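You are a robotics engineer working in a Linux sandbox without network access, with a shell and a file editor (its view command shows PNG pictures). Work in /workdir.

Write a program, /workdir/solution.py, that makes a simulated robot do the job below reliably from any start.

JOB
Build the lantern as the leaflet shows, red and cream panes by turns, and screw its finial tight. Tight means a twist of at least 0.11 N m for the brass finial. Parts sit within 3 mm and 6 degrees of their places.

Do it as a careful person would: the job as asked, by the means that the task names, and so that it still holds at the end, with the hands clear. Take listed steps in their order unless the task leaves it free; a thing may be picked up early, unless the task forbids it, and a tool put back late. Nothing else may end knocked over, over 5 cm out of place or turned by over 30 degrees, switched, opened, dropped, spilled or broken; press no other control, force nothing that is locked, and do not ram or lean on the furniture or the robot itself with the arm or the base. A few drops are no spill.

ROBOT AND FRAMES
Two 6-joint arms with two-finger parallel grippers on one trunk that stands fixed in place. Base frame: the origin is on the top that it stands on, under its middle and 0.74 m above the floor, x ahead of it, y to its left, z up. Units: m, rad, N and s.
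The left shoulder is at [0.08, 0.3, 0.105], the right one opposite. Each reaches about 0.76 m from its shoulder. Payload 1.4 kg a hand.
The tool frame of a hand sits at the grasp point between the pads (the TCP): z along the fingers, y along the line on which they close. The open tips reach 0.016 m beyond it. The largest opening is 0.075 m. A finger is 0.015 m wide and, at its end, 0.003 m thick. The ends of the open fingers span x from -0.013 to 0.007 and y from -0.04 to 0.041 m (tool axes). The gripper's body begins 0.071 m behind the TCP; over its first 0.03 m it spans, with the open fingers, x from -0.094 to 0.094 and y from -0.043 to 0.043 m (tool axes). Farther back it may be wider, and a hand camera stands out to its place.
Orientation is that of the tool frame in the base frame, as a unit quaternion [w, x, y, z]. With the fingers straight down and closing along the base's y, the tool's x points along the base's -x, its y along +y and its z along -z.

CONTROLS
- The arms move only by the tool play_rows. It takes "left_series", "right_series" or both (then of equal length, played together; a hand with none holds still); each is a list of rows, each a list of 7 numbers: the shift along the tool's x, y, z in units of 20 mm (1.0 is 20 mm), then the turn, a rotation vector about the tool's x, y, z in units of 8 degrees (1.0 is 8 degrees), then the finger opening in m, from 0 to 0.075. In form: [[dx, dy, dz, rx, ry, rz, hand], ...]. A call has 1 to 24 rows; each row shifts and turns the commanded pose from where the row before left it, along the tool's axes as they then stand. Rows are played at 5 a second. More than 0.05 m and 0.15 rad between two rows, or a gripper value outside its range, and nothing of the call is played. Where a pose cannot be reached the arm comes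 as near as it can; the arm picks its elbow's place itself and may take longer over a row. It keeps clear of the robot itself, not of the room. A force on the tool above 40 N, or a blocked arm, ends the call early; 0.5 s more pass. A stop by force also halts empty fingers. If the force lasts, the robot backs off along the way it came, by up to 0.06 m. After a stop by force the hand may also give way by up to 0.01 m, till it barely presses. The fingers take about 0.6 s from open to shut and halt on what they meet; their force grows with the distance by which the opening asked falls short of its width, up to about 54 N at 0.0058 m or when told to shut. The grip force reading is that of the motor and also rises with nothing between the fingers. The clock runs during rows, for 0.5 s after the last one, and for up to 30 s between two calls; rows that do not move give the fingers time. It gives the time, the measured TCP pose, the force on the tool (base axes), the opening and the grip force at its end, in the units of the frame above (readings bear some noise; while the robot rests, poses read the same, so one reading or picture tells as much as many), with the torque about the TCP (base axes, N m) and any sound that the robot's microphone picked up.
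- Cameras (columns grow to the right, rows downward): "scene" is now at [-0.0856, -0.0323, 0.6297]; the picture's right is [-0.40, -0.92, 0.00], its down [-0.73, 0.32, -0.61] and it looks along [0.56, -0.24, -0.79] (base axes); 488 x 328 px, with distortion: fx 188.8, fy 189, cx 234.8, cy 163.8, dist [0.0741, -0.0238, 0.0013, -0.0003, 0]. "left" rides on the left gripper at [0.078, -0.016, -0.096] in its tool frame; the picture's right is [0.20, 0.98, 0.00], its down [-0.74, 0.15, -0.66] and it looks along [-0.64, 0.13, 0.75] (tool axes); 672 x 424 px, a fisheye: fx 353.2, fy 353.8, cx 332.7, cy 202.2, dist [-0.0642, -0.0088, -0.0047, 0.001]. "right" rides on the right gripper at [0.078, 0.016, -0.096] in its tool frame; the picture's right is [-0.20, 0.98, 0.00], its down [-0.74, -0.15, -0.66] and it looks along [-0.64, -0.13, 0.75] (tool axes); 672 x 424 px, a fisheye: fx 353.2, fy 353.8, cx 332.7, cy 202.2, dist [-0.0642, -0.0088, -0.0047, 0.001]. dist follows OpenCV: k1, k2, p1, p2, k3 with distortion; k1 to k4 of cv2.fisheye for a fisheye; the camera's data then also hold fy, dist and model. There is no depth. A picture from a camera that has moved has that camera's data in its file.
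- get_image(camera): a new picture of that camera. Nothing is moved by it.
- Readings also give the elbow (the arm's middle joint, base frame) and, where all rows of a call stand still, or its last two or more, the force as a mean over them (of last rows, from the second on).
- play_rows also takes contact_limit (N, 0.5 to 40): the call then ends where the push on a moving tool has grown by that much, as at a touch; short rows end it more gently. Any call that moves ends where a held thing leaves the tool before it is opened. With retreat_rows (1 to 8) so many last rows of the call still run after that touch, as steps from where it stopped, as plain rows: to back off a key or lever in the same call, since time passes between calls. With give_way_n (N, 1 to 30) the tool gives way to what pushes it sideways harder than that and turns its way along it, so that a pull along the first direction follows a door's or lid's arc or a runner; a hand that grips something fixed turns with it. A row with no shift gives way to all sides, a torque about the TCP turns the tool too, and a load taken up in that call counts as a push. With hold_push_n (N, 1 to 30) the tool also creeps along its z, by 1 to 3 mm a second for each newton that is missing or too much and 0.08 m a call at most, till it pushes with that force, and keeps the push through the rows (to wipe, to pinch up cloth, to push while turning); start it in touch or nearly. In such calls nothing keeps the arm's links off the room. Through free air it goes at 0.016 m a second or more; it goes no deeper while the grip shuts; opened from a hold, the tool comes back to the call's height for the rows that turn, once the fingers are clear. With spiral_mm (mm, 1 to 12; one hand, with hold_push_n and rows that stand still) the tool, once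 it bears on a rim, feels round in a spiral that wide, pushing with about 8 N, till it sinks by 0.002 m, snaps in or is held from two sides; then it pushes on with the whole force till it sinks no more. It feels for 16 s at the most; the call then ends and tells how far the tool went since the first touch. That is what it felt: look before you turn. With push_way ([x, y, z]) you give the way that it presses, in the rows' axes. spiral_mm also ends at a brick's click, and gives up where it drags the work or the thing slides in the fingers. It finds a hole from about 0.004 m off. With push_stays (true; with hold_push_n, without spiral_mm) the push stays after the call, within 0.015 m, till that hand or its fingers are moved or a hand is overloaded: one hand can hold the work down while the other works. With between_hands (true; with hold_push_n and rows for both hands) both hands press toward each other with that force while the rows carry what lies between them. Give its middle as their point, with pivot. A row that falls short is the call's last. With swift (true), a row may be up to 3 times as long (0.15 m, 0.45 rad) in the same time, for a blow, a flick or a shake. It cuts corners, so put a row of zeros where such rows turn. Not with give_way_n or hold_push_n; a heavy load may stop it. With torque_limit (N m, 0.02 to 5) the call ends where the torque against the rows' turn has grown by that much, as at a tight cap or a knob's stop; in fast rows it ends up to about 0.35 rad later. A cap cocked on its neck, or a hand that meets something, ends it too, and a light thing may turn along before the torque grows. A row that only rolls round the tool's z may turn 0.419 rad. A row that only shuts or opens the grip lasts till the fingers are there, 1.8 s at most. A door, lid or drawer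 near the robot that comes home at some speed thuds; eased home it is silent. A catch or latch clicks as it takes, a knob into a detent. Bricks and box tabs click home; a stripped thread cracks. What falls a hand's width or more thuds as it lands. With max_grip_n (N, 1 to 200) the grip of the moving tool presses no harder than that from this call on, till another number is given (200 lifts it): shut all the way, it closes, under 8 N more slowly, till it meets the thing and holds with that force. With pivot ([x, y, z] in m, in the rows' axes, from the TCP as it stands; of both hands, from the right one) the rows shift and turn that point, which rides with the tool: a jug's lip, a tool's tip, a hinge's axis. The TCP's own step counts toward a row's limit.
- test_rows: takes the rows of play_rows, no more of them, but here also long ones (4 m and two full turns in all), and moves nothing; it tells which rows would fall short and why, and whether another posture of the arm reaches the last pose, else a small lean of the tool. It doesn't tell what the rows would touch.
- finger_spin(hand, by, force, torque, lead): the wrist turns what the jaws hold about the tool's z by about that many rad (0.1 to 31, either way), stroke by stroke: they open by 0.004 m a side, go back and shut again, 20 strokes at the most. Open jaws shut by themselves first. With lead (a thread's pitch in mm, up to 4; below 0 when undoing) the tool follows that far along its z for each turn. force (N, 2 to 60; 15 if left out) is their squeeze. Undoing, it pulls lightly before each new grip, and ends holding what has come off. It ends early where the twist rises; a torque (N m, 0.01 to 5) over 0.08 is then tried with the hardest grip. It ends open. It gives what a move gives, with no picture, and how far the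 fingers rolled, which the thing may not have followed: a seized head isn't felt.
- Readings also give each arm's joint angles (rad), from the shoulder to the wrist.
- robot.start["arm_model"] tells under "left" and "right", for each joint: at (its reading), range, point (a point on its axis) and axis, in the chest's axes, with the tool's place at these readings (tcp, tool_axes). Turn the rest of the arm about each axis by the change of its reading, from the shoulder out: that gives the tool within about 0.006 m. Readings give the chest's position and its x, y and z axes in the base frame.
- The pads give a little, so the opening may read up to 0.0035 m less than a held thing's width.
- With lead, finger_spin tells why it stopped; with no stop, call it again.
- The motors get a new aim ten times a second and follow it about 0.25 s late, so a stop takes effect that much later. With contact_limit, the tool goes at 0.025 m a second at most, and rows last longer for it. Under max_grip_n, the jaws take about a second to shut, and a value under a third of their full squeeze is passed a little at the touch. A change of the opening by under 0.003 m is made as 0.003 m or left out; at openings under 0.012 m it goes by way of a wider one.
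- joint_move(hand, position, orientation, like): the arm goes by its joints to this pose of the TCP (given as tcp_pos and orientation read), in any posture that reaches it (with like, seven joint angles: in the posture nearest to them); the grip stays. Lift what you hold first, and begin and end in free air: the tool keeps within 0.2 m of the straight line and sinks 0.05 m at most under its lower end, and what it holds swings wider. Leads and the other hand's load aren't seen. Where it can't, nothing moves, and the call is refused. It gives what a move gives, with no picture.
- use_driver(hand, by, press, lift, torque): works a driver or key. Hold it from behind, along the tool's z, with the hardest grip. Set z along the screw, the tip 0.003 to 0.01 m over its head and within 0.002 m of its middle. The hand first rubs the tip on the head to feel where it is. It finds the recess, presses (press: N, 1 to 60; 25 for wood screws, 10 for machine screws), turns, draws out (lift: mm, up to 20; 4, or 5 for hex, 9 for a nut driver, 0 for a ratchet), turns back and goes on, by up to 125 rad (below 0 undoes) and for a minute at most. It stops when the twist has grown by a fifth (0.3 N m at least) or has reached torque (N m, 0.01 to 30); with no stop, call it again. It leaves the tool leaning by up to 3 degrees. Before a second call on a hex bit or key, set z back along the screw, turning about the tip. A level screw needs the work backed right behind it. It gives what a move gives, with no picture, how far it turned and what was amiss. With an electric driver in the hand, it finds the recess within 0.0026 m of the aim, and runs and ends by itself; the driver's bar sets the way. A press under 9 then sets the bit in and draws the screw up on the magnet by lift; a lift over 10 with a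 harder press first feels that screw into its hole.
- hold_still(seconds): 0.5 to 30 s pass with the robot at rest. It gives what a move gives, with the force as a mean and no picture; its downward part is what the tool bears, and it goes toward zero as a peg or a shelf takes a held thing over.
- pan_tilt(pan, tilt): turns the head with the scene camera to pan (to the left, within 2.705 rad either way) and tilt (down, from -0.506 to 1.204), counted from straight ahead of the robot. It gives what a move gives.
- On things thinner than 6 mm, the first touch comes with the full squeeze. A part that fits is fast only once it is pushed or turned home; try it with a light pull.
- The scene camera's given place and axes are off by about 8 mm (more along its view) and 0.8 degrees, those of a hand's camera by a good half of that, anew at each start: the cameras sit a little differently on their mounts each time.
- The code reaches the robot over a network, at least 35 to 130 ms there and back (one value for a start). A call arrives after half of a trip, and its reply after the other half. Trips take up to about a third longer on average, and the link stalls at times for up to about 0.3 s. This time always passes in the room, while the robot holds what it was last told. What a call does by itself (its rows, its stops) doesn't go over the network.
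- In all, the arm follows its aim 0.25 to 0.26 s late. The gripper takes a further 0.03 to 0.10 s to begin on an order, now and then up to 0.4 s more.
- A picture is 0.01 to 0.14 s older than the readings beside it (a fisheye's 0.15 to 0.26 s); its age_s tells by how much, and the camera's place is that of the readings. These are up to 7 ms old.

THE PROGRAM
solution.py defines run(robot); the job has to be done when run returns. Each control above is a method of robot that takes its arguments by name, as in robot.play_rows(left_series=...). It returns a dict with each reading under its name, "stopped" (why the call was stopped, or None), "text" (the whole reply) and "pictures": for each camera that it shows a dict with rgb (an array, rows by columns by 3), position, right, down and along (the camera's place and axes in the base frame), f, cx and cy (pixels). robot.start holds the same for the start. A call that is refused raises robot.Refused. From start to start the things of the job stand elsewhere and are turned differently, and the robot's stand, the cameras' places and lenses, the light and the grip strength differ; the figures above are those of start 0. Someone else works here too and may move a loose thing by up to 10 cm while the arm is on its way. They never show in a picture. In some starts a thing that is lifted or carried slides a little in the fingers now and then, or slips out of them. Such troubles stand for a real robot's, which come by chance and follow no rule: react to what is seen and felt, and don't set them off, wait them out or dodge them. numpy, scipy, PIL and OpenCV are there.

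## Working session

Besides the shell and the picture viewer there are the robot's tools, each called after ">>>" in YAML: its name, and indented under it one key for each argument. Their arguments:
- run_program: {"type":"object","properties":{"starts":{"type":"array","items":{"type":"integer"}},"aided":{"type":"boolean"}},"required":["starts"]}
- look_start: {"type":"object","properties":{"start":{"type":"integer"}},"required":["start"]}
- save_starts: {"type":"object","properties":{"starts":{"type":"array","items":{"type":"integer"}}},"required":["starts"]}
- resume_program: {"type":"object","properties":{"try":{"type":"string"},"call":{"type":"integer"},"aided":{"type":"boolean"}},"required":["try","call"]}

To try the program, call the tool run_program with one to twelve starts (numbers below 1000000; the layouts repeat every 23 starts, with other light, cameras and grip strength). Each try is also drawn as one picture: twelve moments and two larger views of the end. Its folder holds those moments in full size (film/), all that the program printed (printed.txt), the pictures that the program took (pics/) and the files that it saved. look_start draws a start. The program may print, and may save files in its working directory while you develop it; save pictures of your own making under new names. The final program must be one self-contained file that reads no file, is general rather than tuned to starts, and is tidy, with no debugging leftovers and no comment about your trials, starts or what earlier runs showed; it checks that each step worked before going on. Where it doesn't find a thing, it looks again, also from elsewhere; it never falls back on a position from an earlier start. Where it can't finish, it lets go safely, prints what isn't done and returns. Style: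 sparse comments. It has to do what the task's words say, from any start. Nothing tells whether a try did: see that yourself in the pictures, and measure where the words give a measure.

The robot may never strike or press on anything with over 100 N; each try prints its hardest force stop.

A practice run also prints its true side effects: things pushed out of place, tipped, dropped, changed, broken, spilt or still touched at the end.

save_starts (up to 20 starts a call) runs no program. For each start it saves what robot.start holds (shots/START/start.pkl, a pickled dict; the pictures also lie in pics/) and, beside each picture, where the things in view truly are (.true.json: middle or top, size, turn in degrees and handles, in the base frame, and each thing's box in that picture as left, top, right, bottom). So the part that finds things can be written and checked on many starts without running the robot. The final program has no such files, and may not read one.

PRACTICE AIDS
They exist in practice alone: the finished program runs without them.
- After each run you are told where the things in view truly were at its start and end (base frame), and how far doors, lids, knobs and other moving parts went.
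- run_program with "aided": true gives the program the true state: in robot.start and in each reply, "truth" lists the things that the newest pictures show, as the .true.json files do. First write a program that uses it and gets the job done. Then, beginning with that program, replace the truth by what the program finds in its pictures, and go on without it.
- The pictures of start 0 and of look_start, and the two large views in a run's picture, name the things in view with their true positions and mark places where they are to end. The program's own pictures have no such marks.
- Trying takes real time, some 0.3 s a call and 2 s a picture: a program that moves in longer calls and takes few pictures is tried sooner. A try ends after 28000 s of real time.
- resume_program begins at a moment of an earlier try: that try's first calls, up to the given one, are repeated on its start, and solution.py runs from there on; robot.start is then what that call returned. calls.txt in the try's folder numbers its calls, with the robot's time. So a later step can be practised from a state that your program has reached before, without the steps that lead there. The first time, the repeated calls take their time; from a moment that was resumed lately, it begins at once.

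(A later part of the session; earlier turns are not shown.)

```bash
cd /workdir && cat src/f_plan.py src/g_work.py src/h_hand.py
```

```text
# ---------------------------------------------------------------- keeping clear

@functools.lru_cache(64)
def hand_balls(opening):
    """Balls (x, y, z, radius) that outline the hand, in the tool's axes."""
    rows = []
    for s in (-1, 1):
        c = finger_corners(opening, s)
        for i in range(len(c)):
            count = 2 + int((FINGER_BACK - FINGER[i, 1]) / 0.014)
            rows += [strung(c[i, 0], c[i, 2], count), strung(c[i, 1], c[i, 3], count)]
            if i:
                rows += [strung(c[i - 1, k], c[i, k], n)[1:-1] for k, n in enumerate((3, 3, 6, 3))]
    rows += [strung((-0.084, y, -0.074), (0.002, y, -0.074), 5, 0.012) for y in np.linspace(-0.04, 0.04, 5)]
    rows += [strung((-0.01, 0, -0.1), (0.07, 0.016, -0.1), 5, 0.007), [[0.083, 0.016, -0.1, 0.019]],
             strung((-0.044, 0, -0.11), (-0.044, 0, -0.17), 3, 0.038)]
    return np.vstack(rows)


def beside(balls, a, b):
    """The least distance of balls from a line between two points."""
    t = np.clip((balls[:, :3] - a) @ (b - a) / length(b - a) ** 2, 0, 1)
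    return float((np.linalg.norm(balls[:, :3] - a - np.outer(t, b - a), axis=1) - balls[:, 3]).min())


class Room:
    """Convex solids on the table, and what the hand carries."""

    def __init__(self, arm, solids, load=None, opening=None):
        solids = [np.array([[0, 0, 1.0, 0]])] + list(solids)
        self.arm, self.stand, self.planes = arm, arm.stand(), np.vstack(solids).astype(np.float32)
        self.firsts = np.cumsum([0] + [len(s) for s in solids[:-1]])
        self.balls = hand_balls(round(arm.opening if opening is None else opening, 3)) * [1, SIGN[arm.side], 1, 1]
        if load is not None:
            self.balls = np.vstack([self.balls, load])

    def gaps(self, balls, table=True):
        d = self.planes[:, :3] @ balls[:, :3].T.astype(np.float32) - self.planes[:, 3:]
        return np.maximum.reduceat(d, self.firsts)[0 if table else 1:].min(0) - balls[:, 3]

    def clearance(self, q):
        t, p, _ = chain(self.arm.side, self.arm.links(q))
        hand = moved_balls(self.balls, self.stand @ t)
        p = apply(self.stand, p)
        limbs = [strung(p[1], p[2], 8, 0.034)[2:], strung(p[2], p[3], 8, 0.036), strung(p[3], p[4], 3, 0.04)]
        own = min(beside(hand, p[1], p[2]), beside(hand, p[0] * [1, 1, 0], p[0] + 0.02 * Z)) - 0.046
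        return min(float(self.gaps(np.vstack([hand] + limbs)).min()), own)

    def route(self, start, goal, margin=0.018):
        """Motor angles that lead from start to goal, or None."""
        ends = [(q, min(self.clearance(q), margin) - 0.002) for q in (start, goal)]

        def free(a, b):
            t, span = 0.0, apart(a, b)
            while t < 1:
                q = a + (b - a) * t
                spare = self.clearance(q) - min([margin] + [c + 0.12 * apart(q, e) for e, c in ends])
                if spare < 0:
                    return False
                t += max(spare, 0.008) / (span + 1e-9)
            return True

        if free(start, goal):
            return [goal]
        rng = np.random.default_rng(0)
        trees = [[(start, None)], [(goal, None)]]
        for n in range(1200):
            q = self.sample(rng, start, goal, n)
            if q is None:
                continue
            joined = []
            for tree in trees:
                near = sorted(tree, key=lambda node: apart(node[0], q))[:3]
                parent = next((node for node in near if free(node[0], q)), None)
                if parent is not None:
                    tree.append((q, parent))
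                    joined.append(tree[-1])
            if len(joined) == 2:
                return shortened(lineage(joined[0])[::-1] + lineage(joined[1])[1:], free)[1:]
        return None

    def sample(self, rng, start, goal, n):
        t = self.arm.tool_at(start + (goal - start) * np.clip(rng.uniform(-0.4, 1.4), 0, 1))
        wide = min(1.0, 0.3 + n / 100)
        p = t[:3, 3] + wide * np.r_[rng.normal(0, 0.07, 2), rng.uniform(-0.02, 0.2)]
        t = pose(p, rot(bearing(bearing_from(self.arm.side, p) - 90 * DEG) * rng.uniform(-5, 45) * DEG * wide)
                 @ rot(Z * rng.normal(0, 0.6 * wide)) @ t[:3, :3])
        q, room = self.arm.motors(t)
        return q if room > 0.02 and self.clearance(q) > 0.004 else None


def apart(a, b):
    """At most how far any point of the hand moves between two sets of motor angles."""
    return length((a - b) * [0.5, 0.5, 0.5, 0.4, 0.35, 0.15])


def lineage(node):
    return [node[0]] + (lineage(node[1]) if node[1] is not None else [])


def shortened(path, free):
    for _ in range(2):
        path = [q for a, b in zip(path, path[1:]) for q in (a, (a + b) / 2)] + path[-1:]
        out, i = [path[0]], 0
        while i < len(path) - 1:
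            i = next((k for k in range(len(path) - 1, i + 1, -1) if free(path[i], path[k])), i + 1)
            out.append(path[i])
        path = out
    return path


def views_of(arm, point, distances):
    """Tool poses from which the camera sees a point in the open part of its picture."""
    around = bearing_from(arm.side, point)
    ray = arm.mount()[:3, :3] @ unit([0, -0.22, 1])
    for yaw, tilt, out, distance in itertools.product(range(-100, 101, 20), (-20, -5, 10, 25), (0, 10, 20), distances):
        r = rot(bearing(around - 90 * DEG) * out * DEG) @ hand_axes(around + yaw * DEG, tilt * DEG)
        yield pose(point - r @ (arm.mount()[:3, 3] + ray * distance), r)


# ---------------------------------------------------------------- the workplace

class Part:
    """A loose part with its pose, or one that sits on a host."""

    def __init__(self, name, model, t=None):
        self.name, self.model = name, model
        self.leave(t)

    def leave(self, t, host=None):
        self.place, self.host = t, host

    @property
    def pose(self):
        return self.place if self.host is None else self.host.pose @ self.place

    def solids(self):
        return [moved_solid(s, self.pose) for s in self.model.solids]


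def level(t):
    return flat(t[0, 3], t[1, 3], heading(t[:3, 0]))


def reaching(side, radius, around, z, yaw=0, tilt=0, out=0):
    """A tool pose by its radius and bearing from the shoulder; angles in degrees."""
    p = shoulder(side) * [1, 1, 0] + bearing(around * DEG) * radius + z * Z
    return pose(p, rot(bearing((around - 90) * DEG) * out * DEG) @ hand_axes((around + yaw) * DEG, tilt * DEG))


SURVEY = ([(0.15, a, 0.195, 0, 14) for a in (-50, -15, 20, 55)]
          + [(0.25, a, 0.205, -80, 0, 15) for a in (55, 20, -15)] + [(0.25, a, 0.205, 80, 0, 15) for a in (-15, -50, -85)]
          + [(0.36, a, 0.205, 80, 0, 20) for a in (-50, -20, 15)])
ROUGH = np.r_[[6 * MM] * 3, [1.2 * DEG] * 3]
WIDE = (8, 6, 5, 4, 3, 2, 2, 1.5)


class Workplace:
    """Knows where everything is, and moves the right hand among it."""

    def __init__(self, robot):
        self.arm, self.other = Arm(robot, "right"), Arm(robot, "left")
        self.parts, self.fixed = [], []
        self.base = self.held = self.in_hand = None

    def solids(self, *without):
        return self.fixed + self.other.bulk() + [s for p in self.parts if p.place is not None and p not in without
                                                 and self.held not in (p, p.host or p) for s in p.solids()]

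    def change_hands(self):
        self.arm, self.other = self.other, self.arm

    def covers(self, pic, *without):
        """The solids that may hide something in a picture."""
        carried = self.held is not None and self.held not in without
        return self.solids(*without) + ([moved_solid(s, pic.tool @ self.in_hand) for s in self.held.model.solids]
                                        if carried else [])

    def room(self, *without, opening=None):
        load = None if self.held is None else moved_balls(self.held.model.balls, self.in_hand)
        return Room(self.arm, self.solids(*without), load, opening)

    def travel(self, tool):
        goal, spare = self.arm.motors(tool)
        room = self.room()
        path = spare > -0.005 and (room.route(self.arm.q, goal, 0.018 + self.arm.doubt) or room.route(self.arm.q, goal, 0.009))
        if not path:
            raise Trouble("no free way for the hand")
        if not self.arm.follow([q for q in path for _ in range(2)][:-1]):
            raise Trouble("the hand was stopped on its way")

    def open_to(self, opening):
        """Sets the empty fingers, once nothing stands in their way."""
        rooms = [self.room(opening=o) for o in np.linspace(self.arm.opening, opening, 4)]
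        for _ in range(5):
            if min(room.clearance(self.arm.q) for room in rooms) < min(0.005, rooms[0].clearance(self.arm.q)) - MM:
                self.arm.slide(eased(self.arm, shifted(self.arm.tool, Z * 0.015)), rest=0)
        self.arm.opening = opening

    def viewpoints(self, point, count, distances=(0.16, 0.2), without=()):
        """Free tool poses that show a point from different sides."""
        room, others, options, chosen = self.room(), self.solids(*without), [], []
        for t in views_of(self.arm, point, distances):
            q, spare = self.arm.motors(t)
            eye = (t @ self.arm.mount())[:3, 3]
            if spare > 0.03 and room.clearance(q) > 0.02 and not hidden(point[None], eye, others, 0.004)[0]:
                options.append((t, q, unit(eye - point)))
        while options and len(chosen) < count:
            best = max(options, key=lambda o: min([length(o[2] - c[2]) for c in chosen] + [9])
                       - 0.1 * apart(o[1], self.arm.q))
            chosen.append(best)
            options = [o for o in options if length(o[2] - best[2]) > 0.15]
        return [t for t, _, _ in sorted(chosen, key=lambda c: c[1][5])]

    def pictures_of(self, point, count, distances=(0.16, 0.2), without=()):
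        pics = []
        for t in self.viewpoints(point, count, distances, without):
            self.travel(t)
            pics.append(self.arm.picture())
        return pics

    def rise(self):
        """Takes both hands up from where they start, and the left one aside."""
        for arm in (self.other, self.arm):
            p = arm.tool[:3, 3]
            around = bearing_from(arm.side, p) / DEG
            arm.slide(reaching(arm.side, radius_from(arm.side, p) - 0.02, around, 0.165, 0, 8), rest=0)
            aside = 40 if arm.side == "left" else around
            arm.follow([arm.motors(reaching(arm.side, 0.24, aside, 0.225, 0, 19))[0]], rest=0)

    def sightings(self, pics, part, others=()):
        fits = [(p, fit(p, part.model, part.pose, ROUGH, WIDE, others)) for p in pics]
        return [(p, f) for p, f in fits if f.seen > 120 and f.match > 0.6]

    def survey(self):
        arm, pics = self.arm, []
        for view in SURVEY:
            arm.follow([arm.motors(reaching("right", *view))[0]])
            pics.append(arm.picture(18))
        fingers = camera_on_hand(pics[:6])
        if fingers:
            arm.errors[MOUNT] = gap(CAMERA["right"], fingers[0])

        def adjust(parts, sightings):
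            for part, t in zip(parts, calibrate(arm, sightings, fingers)):
                part.leave(t)
            for p in pics:
                arm.place(p)

        for pic in pics:
            arm.place(pic, 8)
        seen = [(p, f) for p in pics for f in [spot_base(p)] if f]
        self.base = Part("base", BASE, None)
        adjust([self.base], [seen])
        adjust([self.base], [self.sightings(pics, self.base)])
        self.parts = [self.base]
        table = TableMap(pics)
        self.list_racks(table)
        self.roof = Part("roof", ROOF, find_hexagon(table, ROOF, self.solids(), [(self.base.pose[:3, 3], 0.14)]))
        self.candle = Part("candle", CANDLE, find_candle(table, self.solids(), []))
        self.finial = Part("finial", FINIAL, find_finial(table, self.solids(), [(self.base.pose[:3, 3], 0.09)]))
        self.parts += [self.roof, self.candle, self.finial]
        pics += self.pictures_of(apply(self.base.pose, 0.025 * Z), 5, (0.19,), [self.base])
        for _ in range(2):
            adjust([self.base, self.roof], [self.sightings(pics, p, self.solids(p)) for p in (self.base, self.roof)])
        self.fixed, self.parts = [], [self.base, self.roof, self.candle, self.finial]
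        self.list_racks(TableMap(pics))
        self.pics = pics

    def list_racks(self, table):
        posts, panes = level(find_post_rack(table)), level(find_pane_rack(table))
        self.posts = [Part("post", POST, posts @ t) for t in POST_PLACES]
        self.panes = [Part("pane", RED, panes @ t) for t in PANE_PLACES]
        self.parts += self.posts + self.panes
        reds = [redness(table.pics, p.pose, self.solids(p)) for p in self.panes]
        for k in np.argsort(reds)[:3]:
            self.panes[k].model = CREAM
        far = max(p.pose[0, 3] for p in self.panes)
        self.fixed = [moved_solid(POST_RACK.solids[-1], posts), moved_solid(PANE_RACK.solids[-1], panes),
                      box_solid((0, -1, -0.1), (0.3, 1, 0.5), pose((far + 0.062, 0, 0), rot(Y * 15 * DEG))),
                      box_solid((0.12, posts[1, 3] + 0.1, 0), (1, 1, 0.07)),
                      box_solid((-0.075, -0.045, 0), (0.015, 0.045, 0.7))]


# ---------------------------------------------------------------- picking and placing

def spin(a):
    return flat(0, 0, a * DEG)


def hold(height, tilt, back=0.0, yaw=0.0):
    """A tool pose in a part's axes; angles in degrees."""
    return spin(yaw) @ pose((-back, 0, height), hand_axes(0, tilt * DEG))


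class Grasp:
    """How a sort of part is gripped and seated.

    holds are (cost, tool pose) choices, spins the turns that leave the part the same, depth how far it
    goes into its seat, and play how far off it may land there, across the fingers and along them.
    """

    def __init__(self, holds, spins, width, opening, force, depth, play, spread, weight=0.0):
        self.holds, self.spins = holds, [spin(a) for a in spins]
        self.width, self.opening, self.force = width, opening, force
        self.depth, self.play, self.spread, self.weight = depth, np.array(play), spread, weight


ROUND = range(0, 360, 15)
GRASPS = {
    "base": Grasp([(abs(t - 4) / 20, hold(0.0378, t)) for t in (-4, 4, 12)], ROUND,
                  0.0462, 0.062, 40, 0.012, (0, 0), ON_TABLE, 5.0),
    "candle": Grasp([(abs(t - 8) / 20, hold(0.04, t)) for t in (-8, 0, 8, 16, 24)], ROUND,
                    0.038, 0.06, 20, 0.009, (1.2 * MM, 1.2 * MM), ON_TABLE),
    "post": Grasp([(abs(t - 10) / 20, hold(0.133, t)) for t in (2, 6, 10, 14, 18, 22, 26)], ROUND,
                  0.0126, 0.032, 45, 0.012, (1.6 * MM, 1.6 * MM), np.r_[3 * MM, 3 * MM, MM, DEG, DEG, DEG]),
    "pane": Grasp([(abs(t - 10) / 20 + 30 * (0.122 - h), hold(h, t, 0.004, 90))
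                   for t in (0, 5, 10, 15, 20, 25) for h in (0.122, 0.116)], (0, 180),
                  0.005, 0.026, 50, 0.012, (0.6 * MM, 1.1 * MM), np.r_[3 * MM, 3 * MM, MM, 0.3 * DEG, 2 * DEG, 1.5 * DEG]),
    "roof": Grasp([(abs(t - 20) / 20, hold(0.056, t, 0, yaw)) for t in (14, 20, 26, 32) for yaw in (0, 15, 30, 45)],
                  range(0, 360, 60), 0.0296, 0.05, 50, 0.012, (1.5 * MM, 1.5 * MM), ON_TABLE, 2.0),
    "finial": Grasp([(abs(t - 52) / 20, hold(0.017, t, 0.008)) for t in (46, 52, 58, 64)], ROUND,
                    0.0248, 0.048, 30, 0.01, (0.9 * MM, 0.9 * MM), ON_ITS_SIDE),
}


def squeezed(in_hand, by_faces):
    """A part's pose in the tool's axes, once the pads have centred it."""
    x, _, z = in_hand[:3, :3].T
    t = turned(in_hand, swing(x, Y * np.sign(x[1])) if by_faces else swing(z, z * [1, 0, 1]), np.zeros(3))
    return shifted(t, -Y * t[1, 3])


def between_pads(in_hand, wobble):
    """The covariance of a held part's pose; it slides and turns mostly in the pads' plane."""
    root = spread_at(np.eye(4), [1.5 * MM, 0.6 * MM, 1.5 * MM, wobble, DEG, wobble], in_hand)
    return root @ root.T


class Search:
    """Where a seat may lie from where it was seen, given the taps that missed it."""
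    STEP = 0.2 * MM

    def __init__(self, play):
        steps = np.arange(-30, 31) * self.STEP
        self.grid, self.play = np.stack(np.meshgrid(steps, steps, indexing="ij"), -1), play
        far = ((self.grid / [0.7 * MM, 1.2 * MM]) ** 2).sum(-1)
        self.odds = np.exp(-far / 2) + 0.05 * np.exp(-far / 12)

    def hits(self, at):
        return 0.85 * np.exp(-0.7 * (((self.grid - at) / self.play) ** 2).sum(-1) ** 2)

    def missed(self, at):
        self.odds *= 1 - self.hits(at)

    def best(self):
        merit = cv2.filter2D(self.odds, -1, self.hits(0.0), borderType=cv2.BORDER_CONSTANT)
        return self.grid[np.unravel_index(merit.argmax(), merit.shape)]


def eased(arm, tool):
    """The tool pose, leaned as little as the joints need to get there."""
    axis = bearing(bearing_from(arm.side, tool[:3, 3]) - 90 * DEG)
    leaned = [turned(tool, axis * a * DEG, tool[:3, 3]) for a in (0, 2, -2, 4, -4, 6, -6, 8, 10, 12, 14, 16)]
    return next((t for t in leaned if arm.motors(t)[1] > 0.02), tool)


def way_out(arm, tool):
    return [eased(arm, shifted(tool, Z * h)) for h in (0.012, 0.024, 0.036)]


def strain(room, tools):
    """How near tool poses come to the arm's limits and to other things; infinite where they fail."""
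    solved = [room.arm.motors(t) for t in tools]
    spare = min(s for _, s in solved)
    if spare < 0.005:
        return np.inf
    clear = min(room.clearance(q) for q, _ in solved)
    if clear < 0.0015:
        return np.inf
    q = solved[0][0]
    return (max(0.0, 0.05 / spare - 0.5) + max(0.0, 0.008 / clear - 0.7) + 0.1 * abs(q[5])
            + 2 * max(0.0, 62 * DEG - q[2]))


def easiest(options, strain_of):
    """Of (cost, option) pairs, the least sum of cost and strain, and its option."""
    best = (np.inf, None)
    for cost, option in sorted(options, key=lambda o: o[0]):
        if cost >= best[0]:
            break
        best = min(best, (cost + strain_of(option), option), key=lambda b: b[0])
    return best


def effort(room, shut, tool, depth):
    """The strain of coming to a part with open fingers, and of lifting it out of its fit with shut ones."""
    near = strain(room, [tool, shifted(tool, Z * (depth + 0.005))])
    return near if np.isinf(near) else near + 0.5 * (strain(room, way_out(room.arm, tool)) + strain(shut, [tool]))
```

```bash
cd /workdir && cat src/i_build.py src/j_finial.py; cat dev/hooks.py dev/trace.py dev/fin.py
```

```text
class Lost(Trouble):
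    """A part is not where it was."""

    def __init__(self, part):
        super().__init__(f"the {part.name} is not where it was")
        self.part = part


NEARBY = np.r_[2 * MM, 2 * MM, 1.2 * MM, 0.3 * DEG, 0.3 * DEG, 0.6 * DEG]
ORIGIN = np.zeros(3)


class Hand(Workplace):
    """Takes parts and seats them."""

    def best_spin(self, part, t, g):
        """The least effort of holding a part at a pose, and the turn of it that gives this."""
        grasp = GRASPS[part.name]
        room, shut = (Room(self.arm, self.solids(part), None, o) for o in (grasp.opening, grasp.width))
        return easiest([(0, s) for s in grasp.spins], lambda s: effort(room, shut, t @ s @ g, grasp.depth))

    def best_hold(self, part, target, holds=None):
        def both_ends(g):
            cost = self.best_spin(part, target, g)[0]
            return cost if np.isinf(cost) else cost + self.best_spin(part, part.pose, g)[0]

        g = easiest(holds or GRASPS[part.name].holds, both_ends)[1]
        if g is None:
            raise Trouble(f"the hand can't get at the {part.name}")
        return self.best_spin(part, part.pose, g)[1] @ g

    def see(self, part):
        """Looks at a loose part once more; gives how far it was off."""
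        pic, before = self.arm.picture(), part.pose
        f = fit(pic, part.model, before, GRASPS[part.name].spread, WIDE, self.covers(pic, part))
        if f.match < 0.4:
            raise Lost(part)
        part.leave(f.pose)
        return length(gap(before, f.pose)[:3])

    def lantern(self):
        """The base with what is built on it."""
        m = Model().include(BASE, np.eye(4))
        for part in self.parts:
            if part.host is self.base and part.name in ("post", "roof"):
                m.include(part.model, part.place)
            elif part.host is self.base:
                m.solids += [moved_solid(s, part.place) for s in part.model.solids]
        return m

    def see_lantern(self, pic):
        built = [p for p in self.parts if self.base in (p, p.host)]
        f = fit(pic, self.lantern(), level(self.base.pose), NEARBY, WIDE, self.covers(pic, *built))
        if f.seen > 40 and f.match < 0.45:
            raise Lost(self.base)
        if f.seen > 40:
            self.base.leave(f.pose)

    def see_held(self, pic, least=0.0):
        """Finds how the part lies in the fingers; a change under least doesn't count."""
        part, t = self.held, pic.tool @ self.in_hand
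        others = self.solids() + [s for p in self.parts if p.host is part for s in p.solids()]
        f = fit(pic, part.model, t, between_pads(self.in_hand, 0.03 * DEG), WIDE, others)
        f = fit(pic, part.model, t, between_pads(self.in_hand, 0.2 * DEG), (1.5, 1.5), others, f.pose)
        if f.seen > 20 and f.match > 0.4 and length(gap(t, f.pose)[:3]) > least:
            self.in_hand = inv(pic.tool) @ f.pose

    def check_grip(self):
        if abs(self.arm.width - GRASPS[self.held.name].width) > 0.003:
            part, self.held, self.arm.load = self.held, None, 0.0
            raise Lost(part)

    def take(self, part, g):
        arm, grasp = self.arm, GRASPS[part.name]
        self.open_to(grasp.opening)
        self.travel(way_out(arm, part.pose @ g)[-1])
        self.see(part)
        arm.sync()
        way_in = way_out(arm, part.pose @ g)[1::-1] + [shifted(part.pose @ g, Z * 0.001)]
        arm.follow([arm.motors(t)[0] for t in way_in], pace=0.25, rest=0)
        arm.steer(ORIGIN, (part.pose @ g)[:3, 3], [MM, 1.2 * MM, 1.5 * MM])
        arm.play([], rest=2)
        self.see(part)
        arm.grip(0, max_grip_n=grasp.force, rest=6)
        self.held, self.in_hand = part, squeezed(inv(arm.tool) @ part.pose, part.name == "pane")
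        self.check_grip()
        arm.load = grasp.weight
        arm.slide(shifted(arm.tool, Z * (grasp.depth + 0.006)), step=0.004, pace=0.15)
        self.check_grip()
        if part.name != "pane":
            self.see_held(arm.picture())

    def let_go(self, t, host=None):
        arm, grasp = self.arm, GRASPS[self.held.name]
        arm.load = 0.0
        arm.relax()
        arm.grip(grasp.width + 0.004, rest=6)
        arm.grip(grasp.opening - 0.004, rest=2)
        self.held.leave(t, host)
        self.held = None
        arm.follow([arm.motors(t)[0] for t in way_out(arm, arm.tool)], pace=0.3)

    def set_down(self, t):
        """Puts what the hand holds on the table."""
        arm = self.arm
        self.travel(shifted(t @ inv(self.in_hand), Z * 0.018))
        self.check_grip()
        arm.slide(shifted(t @ inv(self.in_hand), Z * 0.002), step=0.004, pace=0.15, rest=0)
        arm.lower(self.in_hand[:3, 3], t[2, 3] - 0.006)
        self.let_go(arm.tool @ self.in_hand)

    def put(self, seat):
        """Brings what the hand holds to its seat on the base, and taps until it sinks in."""
        arm, part, grasp = self.arm, self.held, GRASPS[self.held.name]
        seat = seat @ self.best_spin(part, self.base.pose @ seat, inv(self.in_hand))[1]

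        def over(height, aside=ORIGIN):
            return shifted(self.base.pose @ seat @ inv(self.in_hand), Z * height + aside)

        outwards = unit(self.base.pose[:3, :3] @ seat[:3, 3] * [1, 1, 0])
        outside = outwards * (0.026 - 0.008 * outwards @ over(0)[:3, 1]) if part.name == "pane" else 0.006 * Z
        self.travel(eased(arm, over(grasp.depth + 0.005, outside)))
        self.check_grip()
        if part is not self.roof:
            pic = arm.picture()
            self.see_lantern(pic)
            self.see_held(pic, 0.0 if part.name == "pane" else 1.5 * MM)
        arm.sync()
        search, tip = Search(grasp.play), self.in_hand[:3, 3]
        across = unit(over(0)[:3, 1] * [1, 1, 0])
        axes = np.array([across, np.cross(Z, across)])

        def rim():
            return (self.base.pose @ seat)[:3, 3] + Z * grasp.depth

        def aim(aside):
            return arm.steer(tip, rim() + aside + 0.0035 * arm.arc(rim()), np.r_[grasp.play / 2, 1.6 * MM])

        for tap in range(30):
            aside = search.best() @ axes
            arm.slide(over(grasp.depth + 0.004, aside), pace=0.15, rest=0)
            if part is self.roof:
                arm.settle(over(grasp.depth + 0.0035, aside))
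            elif tap % 8 == 0:
                aim(aside)
                arm.play([], rest=2)
                self.see_lantern(arm.picture())
            self.check_grip()
            if not aim(aside):
                arm.sync()
                continue
            here = apply(arm.tool, tip) - rim()
            if arm.lower(tip, rim()[2] - 0.005) and length((apply(arm.tool, tip) - rim())[:2]) < 0.007:
                break
            search.missed(axes @ (here - arm.arc(rim()) * here[2]))
        else:
            raise Trouble(f"the {part.name} doesn't go in")
        arm.slide(over(-0.001, (apply(arm.tool, tip) - rim()) * [1, 1, 0]), step=0.002, pace=0.08, rest=0)
        arm.lower(tip, rim()[2] - grasp.depth - 0.003)
        self.let_go(seat, self.base)
        self.see_lantern(arm.picture())


class Builder(Hand):
    def handy_place(self):
        """A free place for the base at which the hand reaches all its seats with ease."""
        now, options = level(self.base.pose), []
        room = Room(self.arm, self.solids(self.base, self.candle))
        for radius, around in itertools.product(np.arange(0.23, 0.305, 0.01), np.arange(-40, 50, 2) * DEG):
            t = same_turn(flat(*(shoulder("right") + radius * bearing(around))[:2], around), now)
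            clear = room.gaps(moved_balls(BASE.balls, t), table=False).min()
            options.append((abs(radius - 0.27) + 0.1 * length(gap(now, t)[:3]) + 3 * max(0.0, 0.03 - clear)
                            + max(0.0, 0.22 - length(gap(t, self.roof.pose)[:2])), t))
        return min(options, key=lambda o: o[0])[1]

    def draw_base_near(self):
        target = self.handy_place()
        self.take(self.base, self.best_hold(self.base, target))
        self.set_down(target)
        self.base.leave(level(self.base.pose))
        self.see(self.base)

    def install(self, part, seat):
        g = self.best_hold(part, self.base.pose @ seat)
        if part is self.roof:
            self.open_to(OPEN)
            self.travel(shifted(self.base.pose @ seat @ self.best_spin(part, self.base.pose @ seat, g)[1] @ g, Z * 0.016))
            self.see_lantern(self.arm.picture())
        self.take(part, g)
        self.put(seat)

    def far_first(self, places):
        return sorted(places, key=lambda t: -radius_from("right", (self.base.pose @ t)[:3, 3]))

    def steps(self):
        yield self.install, self.candle, pose(Z * FLOOR)
        yield (self.draw_base_near,)
        posts = sorted(self.posts, key=lambda p: p.pose[1, 3] + 0.3 * p.pose[0, 3])
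        for post, seat in zip(posts, self.far_first([socket_place(k) for k in range(6)])):
            yield self.install, post, seat
        for model, first in ((RED, 0), (CREAM, 1)):
            panes = [p for p in self.panes if p.model is model]
            for pane, seat in zip(panes, self.far_first([slot_place(k) for k in range(first, 6, 2)])):
                yield self.install, pane, seat
        yield self.install, self.roof, pose(Z * ROOF_Z)


# ---------------------------------------------------------------- the finial

EAVE = BASE_R * np.cos(30 * DEG)
SWAY = np.r_[2 * MM, 2 * MM, MM, 0.4 * DEG, 0.4 * DEG, 1.5 * DEG]
UNKNOWN_ARM = np.r_[[18 * MM] * 3, [4 * DEG] * 3]
PINCHES = [spin(side) @ pose((EAVE + 0.008, 0, 0.015), hand_axes(np.pi, 90 * DEG)) @ spin(roll)
           for side in range(30, 360, 60) for roll in (-90, 90)]


def backed(tool, back, aside=0.0):
    return tool @ pose((aside, 0, -back))


class Fitter(Builder):
    def see_roof(self, pic):
        f = fit(pic, ROOF, self.roof.pose, SWAY, WIDE, self.covers(pic, self.roof, self.base, *self.posts, *self.panes))
        if f.seen < 40 or f.match < 0.45:
            raise Lost(self.base)
        self.roof.leave(inv(self.base.pose) @ f.pose, self.base)

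    def steady_roof(self):
        """The frame sways, so the left hand holds the roof by its eave while the finial is turned."""
        self.open_to(OPEN)
        self.travel(reaching("right", 0.25, bearing_from("right", self.base.pose[:3, 3]) / DEG - 55, 0.2, 0, 15))
        self.change_hands()
        try:
            arm, room = self.arm, Room(self.arm, self.solids(), None, 0.024)
            pinch = easiest([(0, self.roof.pose @ g) for g in PINCHES], lambda t: strain(room, [t, backed(t, 0.11, 0.02)]))[1]
            if pinch is None:
                raise Trouble("the left hand can't get at the roof")
            pics, seen = [arm.picture(18)], []
            for back, aside in ((0.11, 0.02), (0.08, 0.02), (0.03, 0.0)):
                self.travel(backed(pinch, back, aside))
                pic = arm.picture(10)
                f = hunt(pic, self.lantern(), self.base.pose, pic.pose, UNKNOWN_ARM / (3 if seen else 1))
                if f.seen < 120 or f.match < 0.45:
                    raise Lost(self.base)
                pics, seen = pics + [pic], seen + [(pic, f)]
                place, = calibrate(arm, [seen], camera_on_hand(pics))
                arm.origin = level(self.base.pose) @ inv(place) @ arm.origin
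            self.open_to(0.024)
            arm.sync()
            for back in (0.02, 0.0):
                arm.slide(backed(pinch, back), step=0.004, pace=0.15, rest=0)
                arm.settle(backed(pinch, back))
                arm.play([], rest=2)
                pic = arm.picture()
                f = fit(pic, self.lantern(), self.base.pose, NEARBY, WIDE)
                arm.origin = self.base.pose @ inv(f.pose) @ arm.origin
            arm.grip(0, max_grip_n=50, rest=6)
        finally:
            self.change_hands()


# ================================================================ development only
import pickle, time
np.set_printoptions(precision=4, suppress=True, linewidth=190)
LOG = []
REC = []
NAME = ['']
VERB = [True]
def tr(items, name): return [t for t in items if name in t['name']]
def dump():
    pickle.dump(LOG, open('log.pkl', 'wb')); pickle.dump(REC, open('rec.pkl', 'wb'))
def _picture(self, margin=4):
    r = self.robot.get_image(camera=self.side); d = dict(r['pictures'][self.side])
    d.update(name=NAME[0], cam=self.side, truth=r.get('truth'), q=self.q, slack=self.slack, g=self.width, errors=self.errors.copy(), origin=self.origin, time=self.reply['time_s'], rec=len(REC), fits=[])
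    LOG.append(d); self.truth = r.get('truth')
    pic = Picture(d); pic.q, pic.slack, pic.width = self.q, self.slack, self.width; pic.index = len(LOG) - 1
    self.place(pic, margin); return pic
Arm.picture = _picture
def scene(robot):
    r = robot.get_image(camera='scene'); d = dict(r['pictures']['scene']); d.update(name=NAME[0], cam='scene', truth=r.get('truth'), fits=[]); LOG.append(d); return r.get('truth')
_fit = fit
def fit(pics, model, guess, spread, *a, **k):
    f = _fit(pics, model, guess, spread, *a, **k)
    if NAME[0] != 'survey' and hasattr(pics, 'index') and not isinstance(pics, (list, tuple)):
        name = next((n for n, v in globals().items() if v is model), '?')
        LOG[pics.index]['fits'].append(dict(model=name, guess=guess, spread=spread, pose=f.pose, match=f.match, seen=f.seen, marks=f.marks[:, :3].astype(np.float32), hits=f.hits))
    return f
_read = Arm.read
def _logread(self, reply):
    _read(self, reply)
    extra = [l for l in reply['text'].split('\n') if l and not l.startswith(('time_s', 'left_', 'right_', 'chest', 'head pan', 'right joints allow', 'left joints allow'))]
    REC.append(dict(name=NAME[0], side=self.side, t=reply['time_s'], q=self.q, aim=getattr(self, 'aim', None), f=self.force, T=self.torque, g=self.width, gf=reply[self.side + '_grip_force'], tool=self.tool, extra=extra))
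    if VERB[0] and len(REC) > 2 and (extra or reply.get('stopped')): print('   [%s %.1f]' % (NAME[0], reply['time_s']), reply.get('stopped'), *extra)
Arm.read = _logread
def mm(v): return np.round(np.asarray(v) / MM, 1)
def six(d): return np.round(np.asarray(d) / np.r_[[MM] * 3, [DEG] * 3], 1)
def show(a, tag=''):
    t = a.tool
    print(tag, 't', a.reply['time_s'], 'p', mm(t[:3, 3]), 'aim-q', None if a.aim is None else np.round((a.aim - a.q) / DEG, 1), 'F', a.force, 'T', a.torque, 'g', a.width, a.reply[a.side + '_grip_force'])
def run(robot):
    try: probe(robot)
    finally: dump()
import traceback
OUT=open('trace.txt','w')
def say(*a): print(*a,file=OUT); OUT.flush()
CALLS=[0]
class Counted:
    def __init__(s,r): s.r=r; s.start=r.start; s.Refused=r.Refused
    def __getattr__(s,n):
        f=getattr(s.r,n)
        def g(**k):
            o=f(**k); CALLS[0]+=1; return o
        return g
MID={'base':.016,'candle':.032,'post':.073,'pane':.065,'roof':.034,'finial':.0205}
def truth_of(a,name,near,within=.06):
    c=[t for t in (getattr(a,'truth',None) or []) if t['name'].endswith(name) and length(np.array(t['centre'])-near)<within]
    return min(c,key=lambda t:length(np.array(t['centre'])-near)) if c else None
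def tcheck(w,part,t):
    p=apply(t,Z*MID[part.name]); u=truth_of(w.arm,part.name,p)
    if not u: return 'no truth'
    return 'true-est %s tilt %s/%.1f'%(mm(np.array(u['centre'])-p-OFF[0]),u['tilt'],lean(t)/DEG)
OFF=[np.zeros(3)]
LAST=[None]
_fit2=fit
def fit(*a,**k):
    LAST[0]=_fit2(*a,**k); return LAST[0]
def wrap_method(cls,name,before=None,after=None):
    f=getattr(cls,name)
    def g(self,*a,**k):
        b=before(self,*a,**k) if before else None
        try: r=f(self,*a,**k)
        except Trouble as e:
            if after:
                try: after(self,b,e,*a,**k)
                except Exception: pass
            raise
        if after: after(self,b,r,*a,**k)
        return r
    setattr(cls,name,g)
lf=lambda:'%.2f/%d'%(LAST[0].match,LAST[0].seen)
now=lambda a:'t%.0f c%d'%(a.reply['time_s'],CALLS[0])
def _take(w,part,g):
    NAME[0]='take '+part.name; say('TAKE',part.name,mm(part.pose[:2,3]),'tilt %d h %.3f'%(round(np.arccos(-g[2,2])/DEG),g[2,3]),now(w.arm))
wrap_method(Hand,'take',_take,lambda w,b,r,*a:say('  taken',r or '',w.arm.width,w.arm.reply['right_grip_force']))
wrap_method(Hand,'see',lambda w,p:p.pose,lambda w,b,r,p:say('  see',len(LOG)-1,six(gap(b,LAST[0].pose)),lf(),tcheck(w,p,LAST[0].pose)))
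def _sl(w,b,r,pic):
    u=truth_of(w.arm,'lantern base',w.base.pose[:3,3],.2)
    d=np.array(u['centre'])-apply(w.base.pose,Z*.016) if u else None
    if u and length(d)<.008: OFF[0]=d
    say('  lantern',pic.index,six(gap(b,LAST[0].pose)),lf(),'true-est',mm(d) if u else None)
wrap_method(Hand,'see_lantern',lambda w,p:w.base.pose,_sl)
wrap_method(Hand,'see_held',lambda w,p,*a:w.in_hand,lambda w,b,r,pic,*a:say('  held',pic.index,six(gap(pic.tool@b,LAST[0].pose)),lf(),'used' if b is not w.in_hand else 'kept',tcheck(w,w.held,pic.tool@w.in_hand)))
CUR={}
def _put(w,seat): NAME[0]='put '+w.held.name; CUR.update(w=w,seat=seat,part=w.held); say(' PUT',now(w.arm))
wrap_method(Hand,'put',_put,lambda w,b,r,seat:say('  DONE',r or '',tcheck(w,CUR['part'],w.base.pose@seat)))
def _steer(a,b,r,tip,goal,*x,**k):
    if not r: say('  steer failed',mm(goal-apply(a.tool,tip)),(a.q/DEG).round(),now(a))
wrap_method(Arm,'steer',None,_steer)
def _rel(a,tip):
    w=CUR['w']; c=unit(a.tool[:3,1]*[1,1,0]); return mm(np.array([c,np.cross(Z,c),Z])@(apply(a.tool,tip)-(w.base.pose@CUR['seat'])[:3,3]))
def _lower(a,b,r,tip,h):
    if b is not None: say('  lower',b,'->',_rel(a,tip),r,'F',a.force[2],now(a))
wrap_method(Arm,'lower',lambda a,tip,h:_rel(a,tip) if NAME[0].startswith('put') else None,_lower)
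def save(w,fn):
    pickle.dump(dict(arms=[{k:getattr(a,k) for k in('errors','origin','doubt','slack','opening','load')} for a in sorted((w.arm,w.other),key=lambda a:a.side)],errors=w.arm.errors,slack=w.arm.slack,opening=w.arm.opening,fixed=w.fixed,off=OFF[0],held=w.parts.index(w.held) if w.held else None,in_hand=w.in_hand,
        parts=[(p.name,next(n for n,v in globals().items() if v is p.model),p.place,w.parts.index(p.host) if p.host else None) for p in w.parts]),open(fn,'wb'))
def restore(w,fn):
    d=pickle.load(open(fn,'rb')); w.arm.errors,w.arm.slack,w.arm.opening,w.fixed,OFF[0],w.in_hand=d['errors'],d['slack'],d['opening'],d['fixed'],d['off'],d['in_hand']
    w.arm.doubt=0.0
    if 'arms' in d:
        for a,v in zip((w.other,w.arm),d['arms']): a.__dict__.update(v)
    else: w.fixed=w.fixed[:-1]
    w.parts=[Part(n,globals()[m],t) for n,m,t,h in d['parts']]
    for p,(n,m,t,h) in zip(w.parts,d['parts']): p.host=None if h is None else w.parts[h]
    one=lambda n:[p for p in w.parts if p.name==n]
    w.base,w.roof,w.candle,w.finial=(one(n)[0] for n in('base','roof','candle','finial')); w.posts,w.panes=one('post'),one('pane')
    w.held=None if d['held'] is None else w.parts[d['held']]; CALLS[0]=int(fn.split('_c')[-1].split('.')[0])
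def ftruth(w):
    u=[t for t in w.arm.truth if t['name']=='brass finial']; r=[t for t in w.arm.truth if t['name']=='lantern roof']
    return [(t['centre'],t['yaw'],t['tilt']) for t in u+r]
def rd(w,tag,top):
    a=w.arm; t=a.tool@w.in_hand
    lag=(a.aim-a.q-a.friction(a.q)[0])/DEG if a.aim is not None else np.zeros(6)
    say(tag,mm(t[:3,3]-top),'lean %.1f yaw %.1f'%(lean(t)/DEG,wrap(heading(a.tool[:3,2])-bearing_from('right',top))/DEG),'lag',lag.round(1),'F',a.force,'T',a.torque,a.width,now(a),a.reply['stopped'] or '')
def offs(robot):
    T=scene(robot); b=[t for t in T if t['name']=='lantern base']
    if not b: return 'no base'
    b=b[0]; B=flat(*b['centre'][:2],b['yaw']*DEG); out=['base %s %s'%(b['centre'][:2],b['yaw'])]
    for t in T:
        for n,pl,h in(('post',socket_place,.073),('pane',slot_place,.065)):
            if t['name'].endswith(n) and 'model' not in t['name']:
                d=[apply(inv(B@pl(k)),t['centre'])-Z*h for k in range(6)]; k=np.argmin([length(x) for x in d]); out.append('%s%d %s %s'%(n[:2],k,(d[k]/MM).round().astype(int),t['tilt']))
        if t['name']=='lantern roof': out.append('roof %s yaw %.0f tilt %s'%((apply(inv(B),t['centre'])/MM).round(),wrap((t['yaw']-b['yaw'])*DEG,60*DEG)/DEG,t['tilt']))
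    return ' | '.join(out)
def pinch(w,k,roll,back=0,depth=.010):
    return w.roof.pose@spin(30+60*k)@pose((BASE_R*np.cos(30*DEG)+.016-depth+back,0,.016),hand_axes(np.pi,90*DEG))@spin(roll)
```

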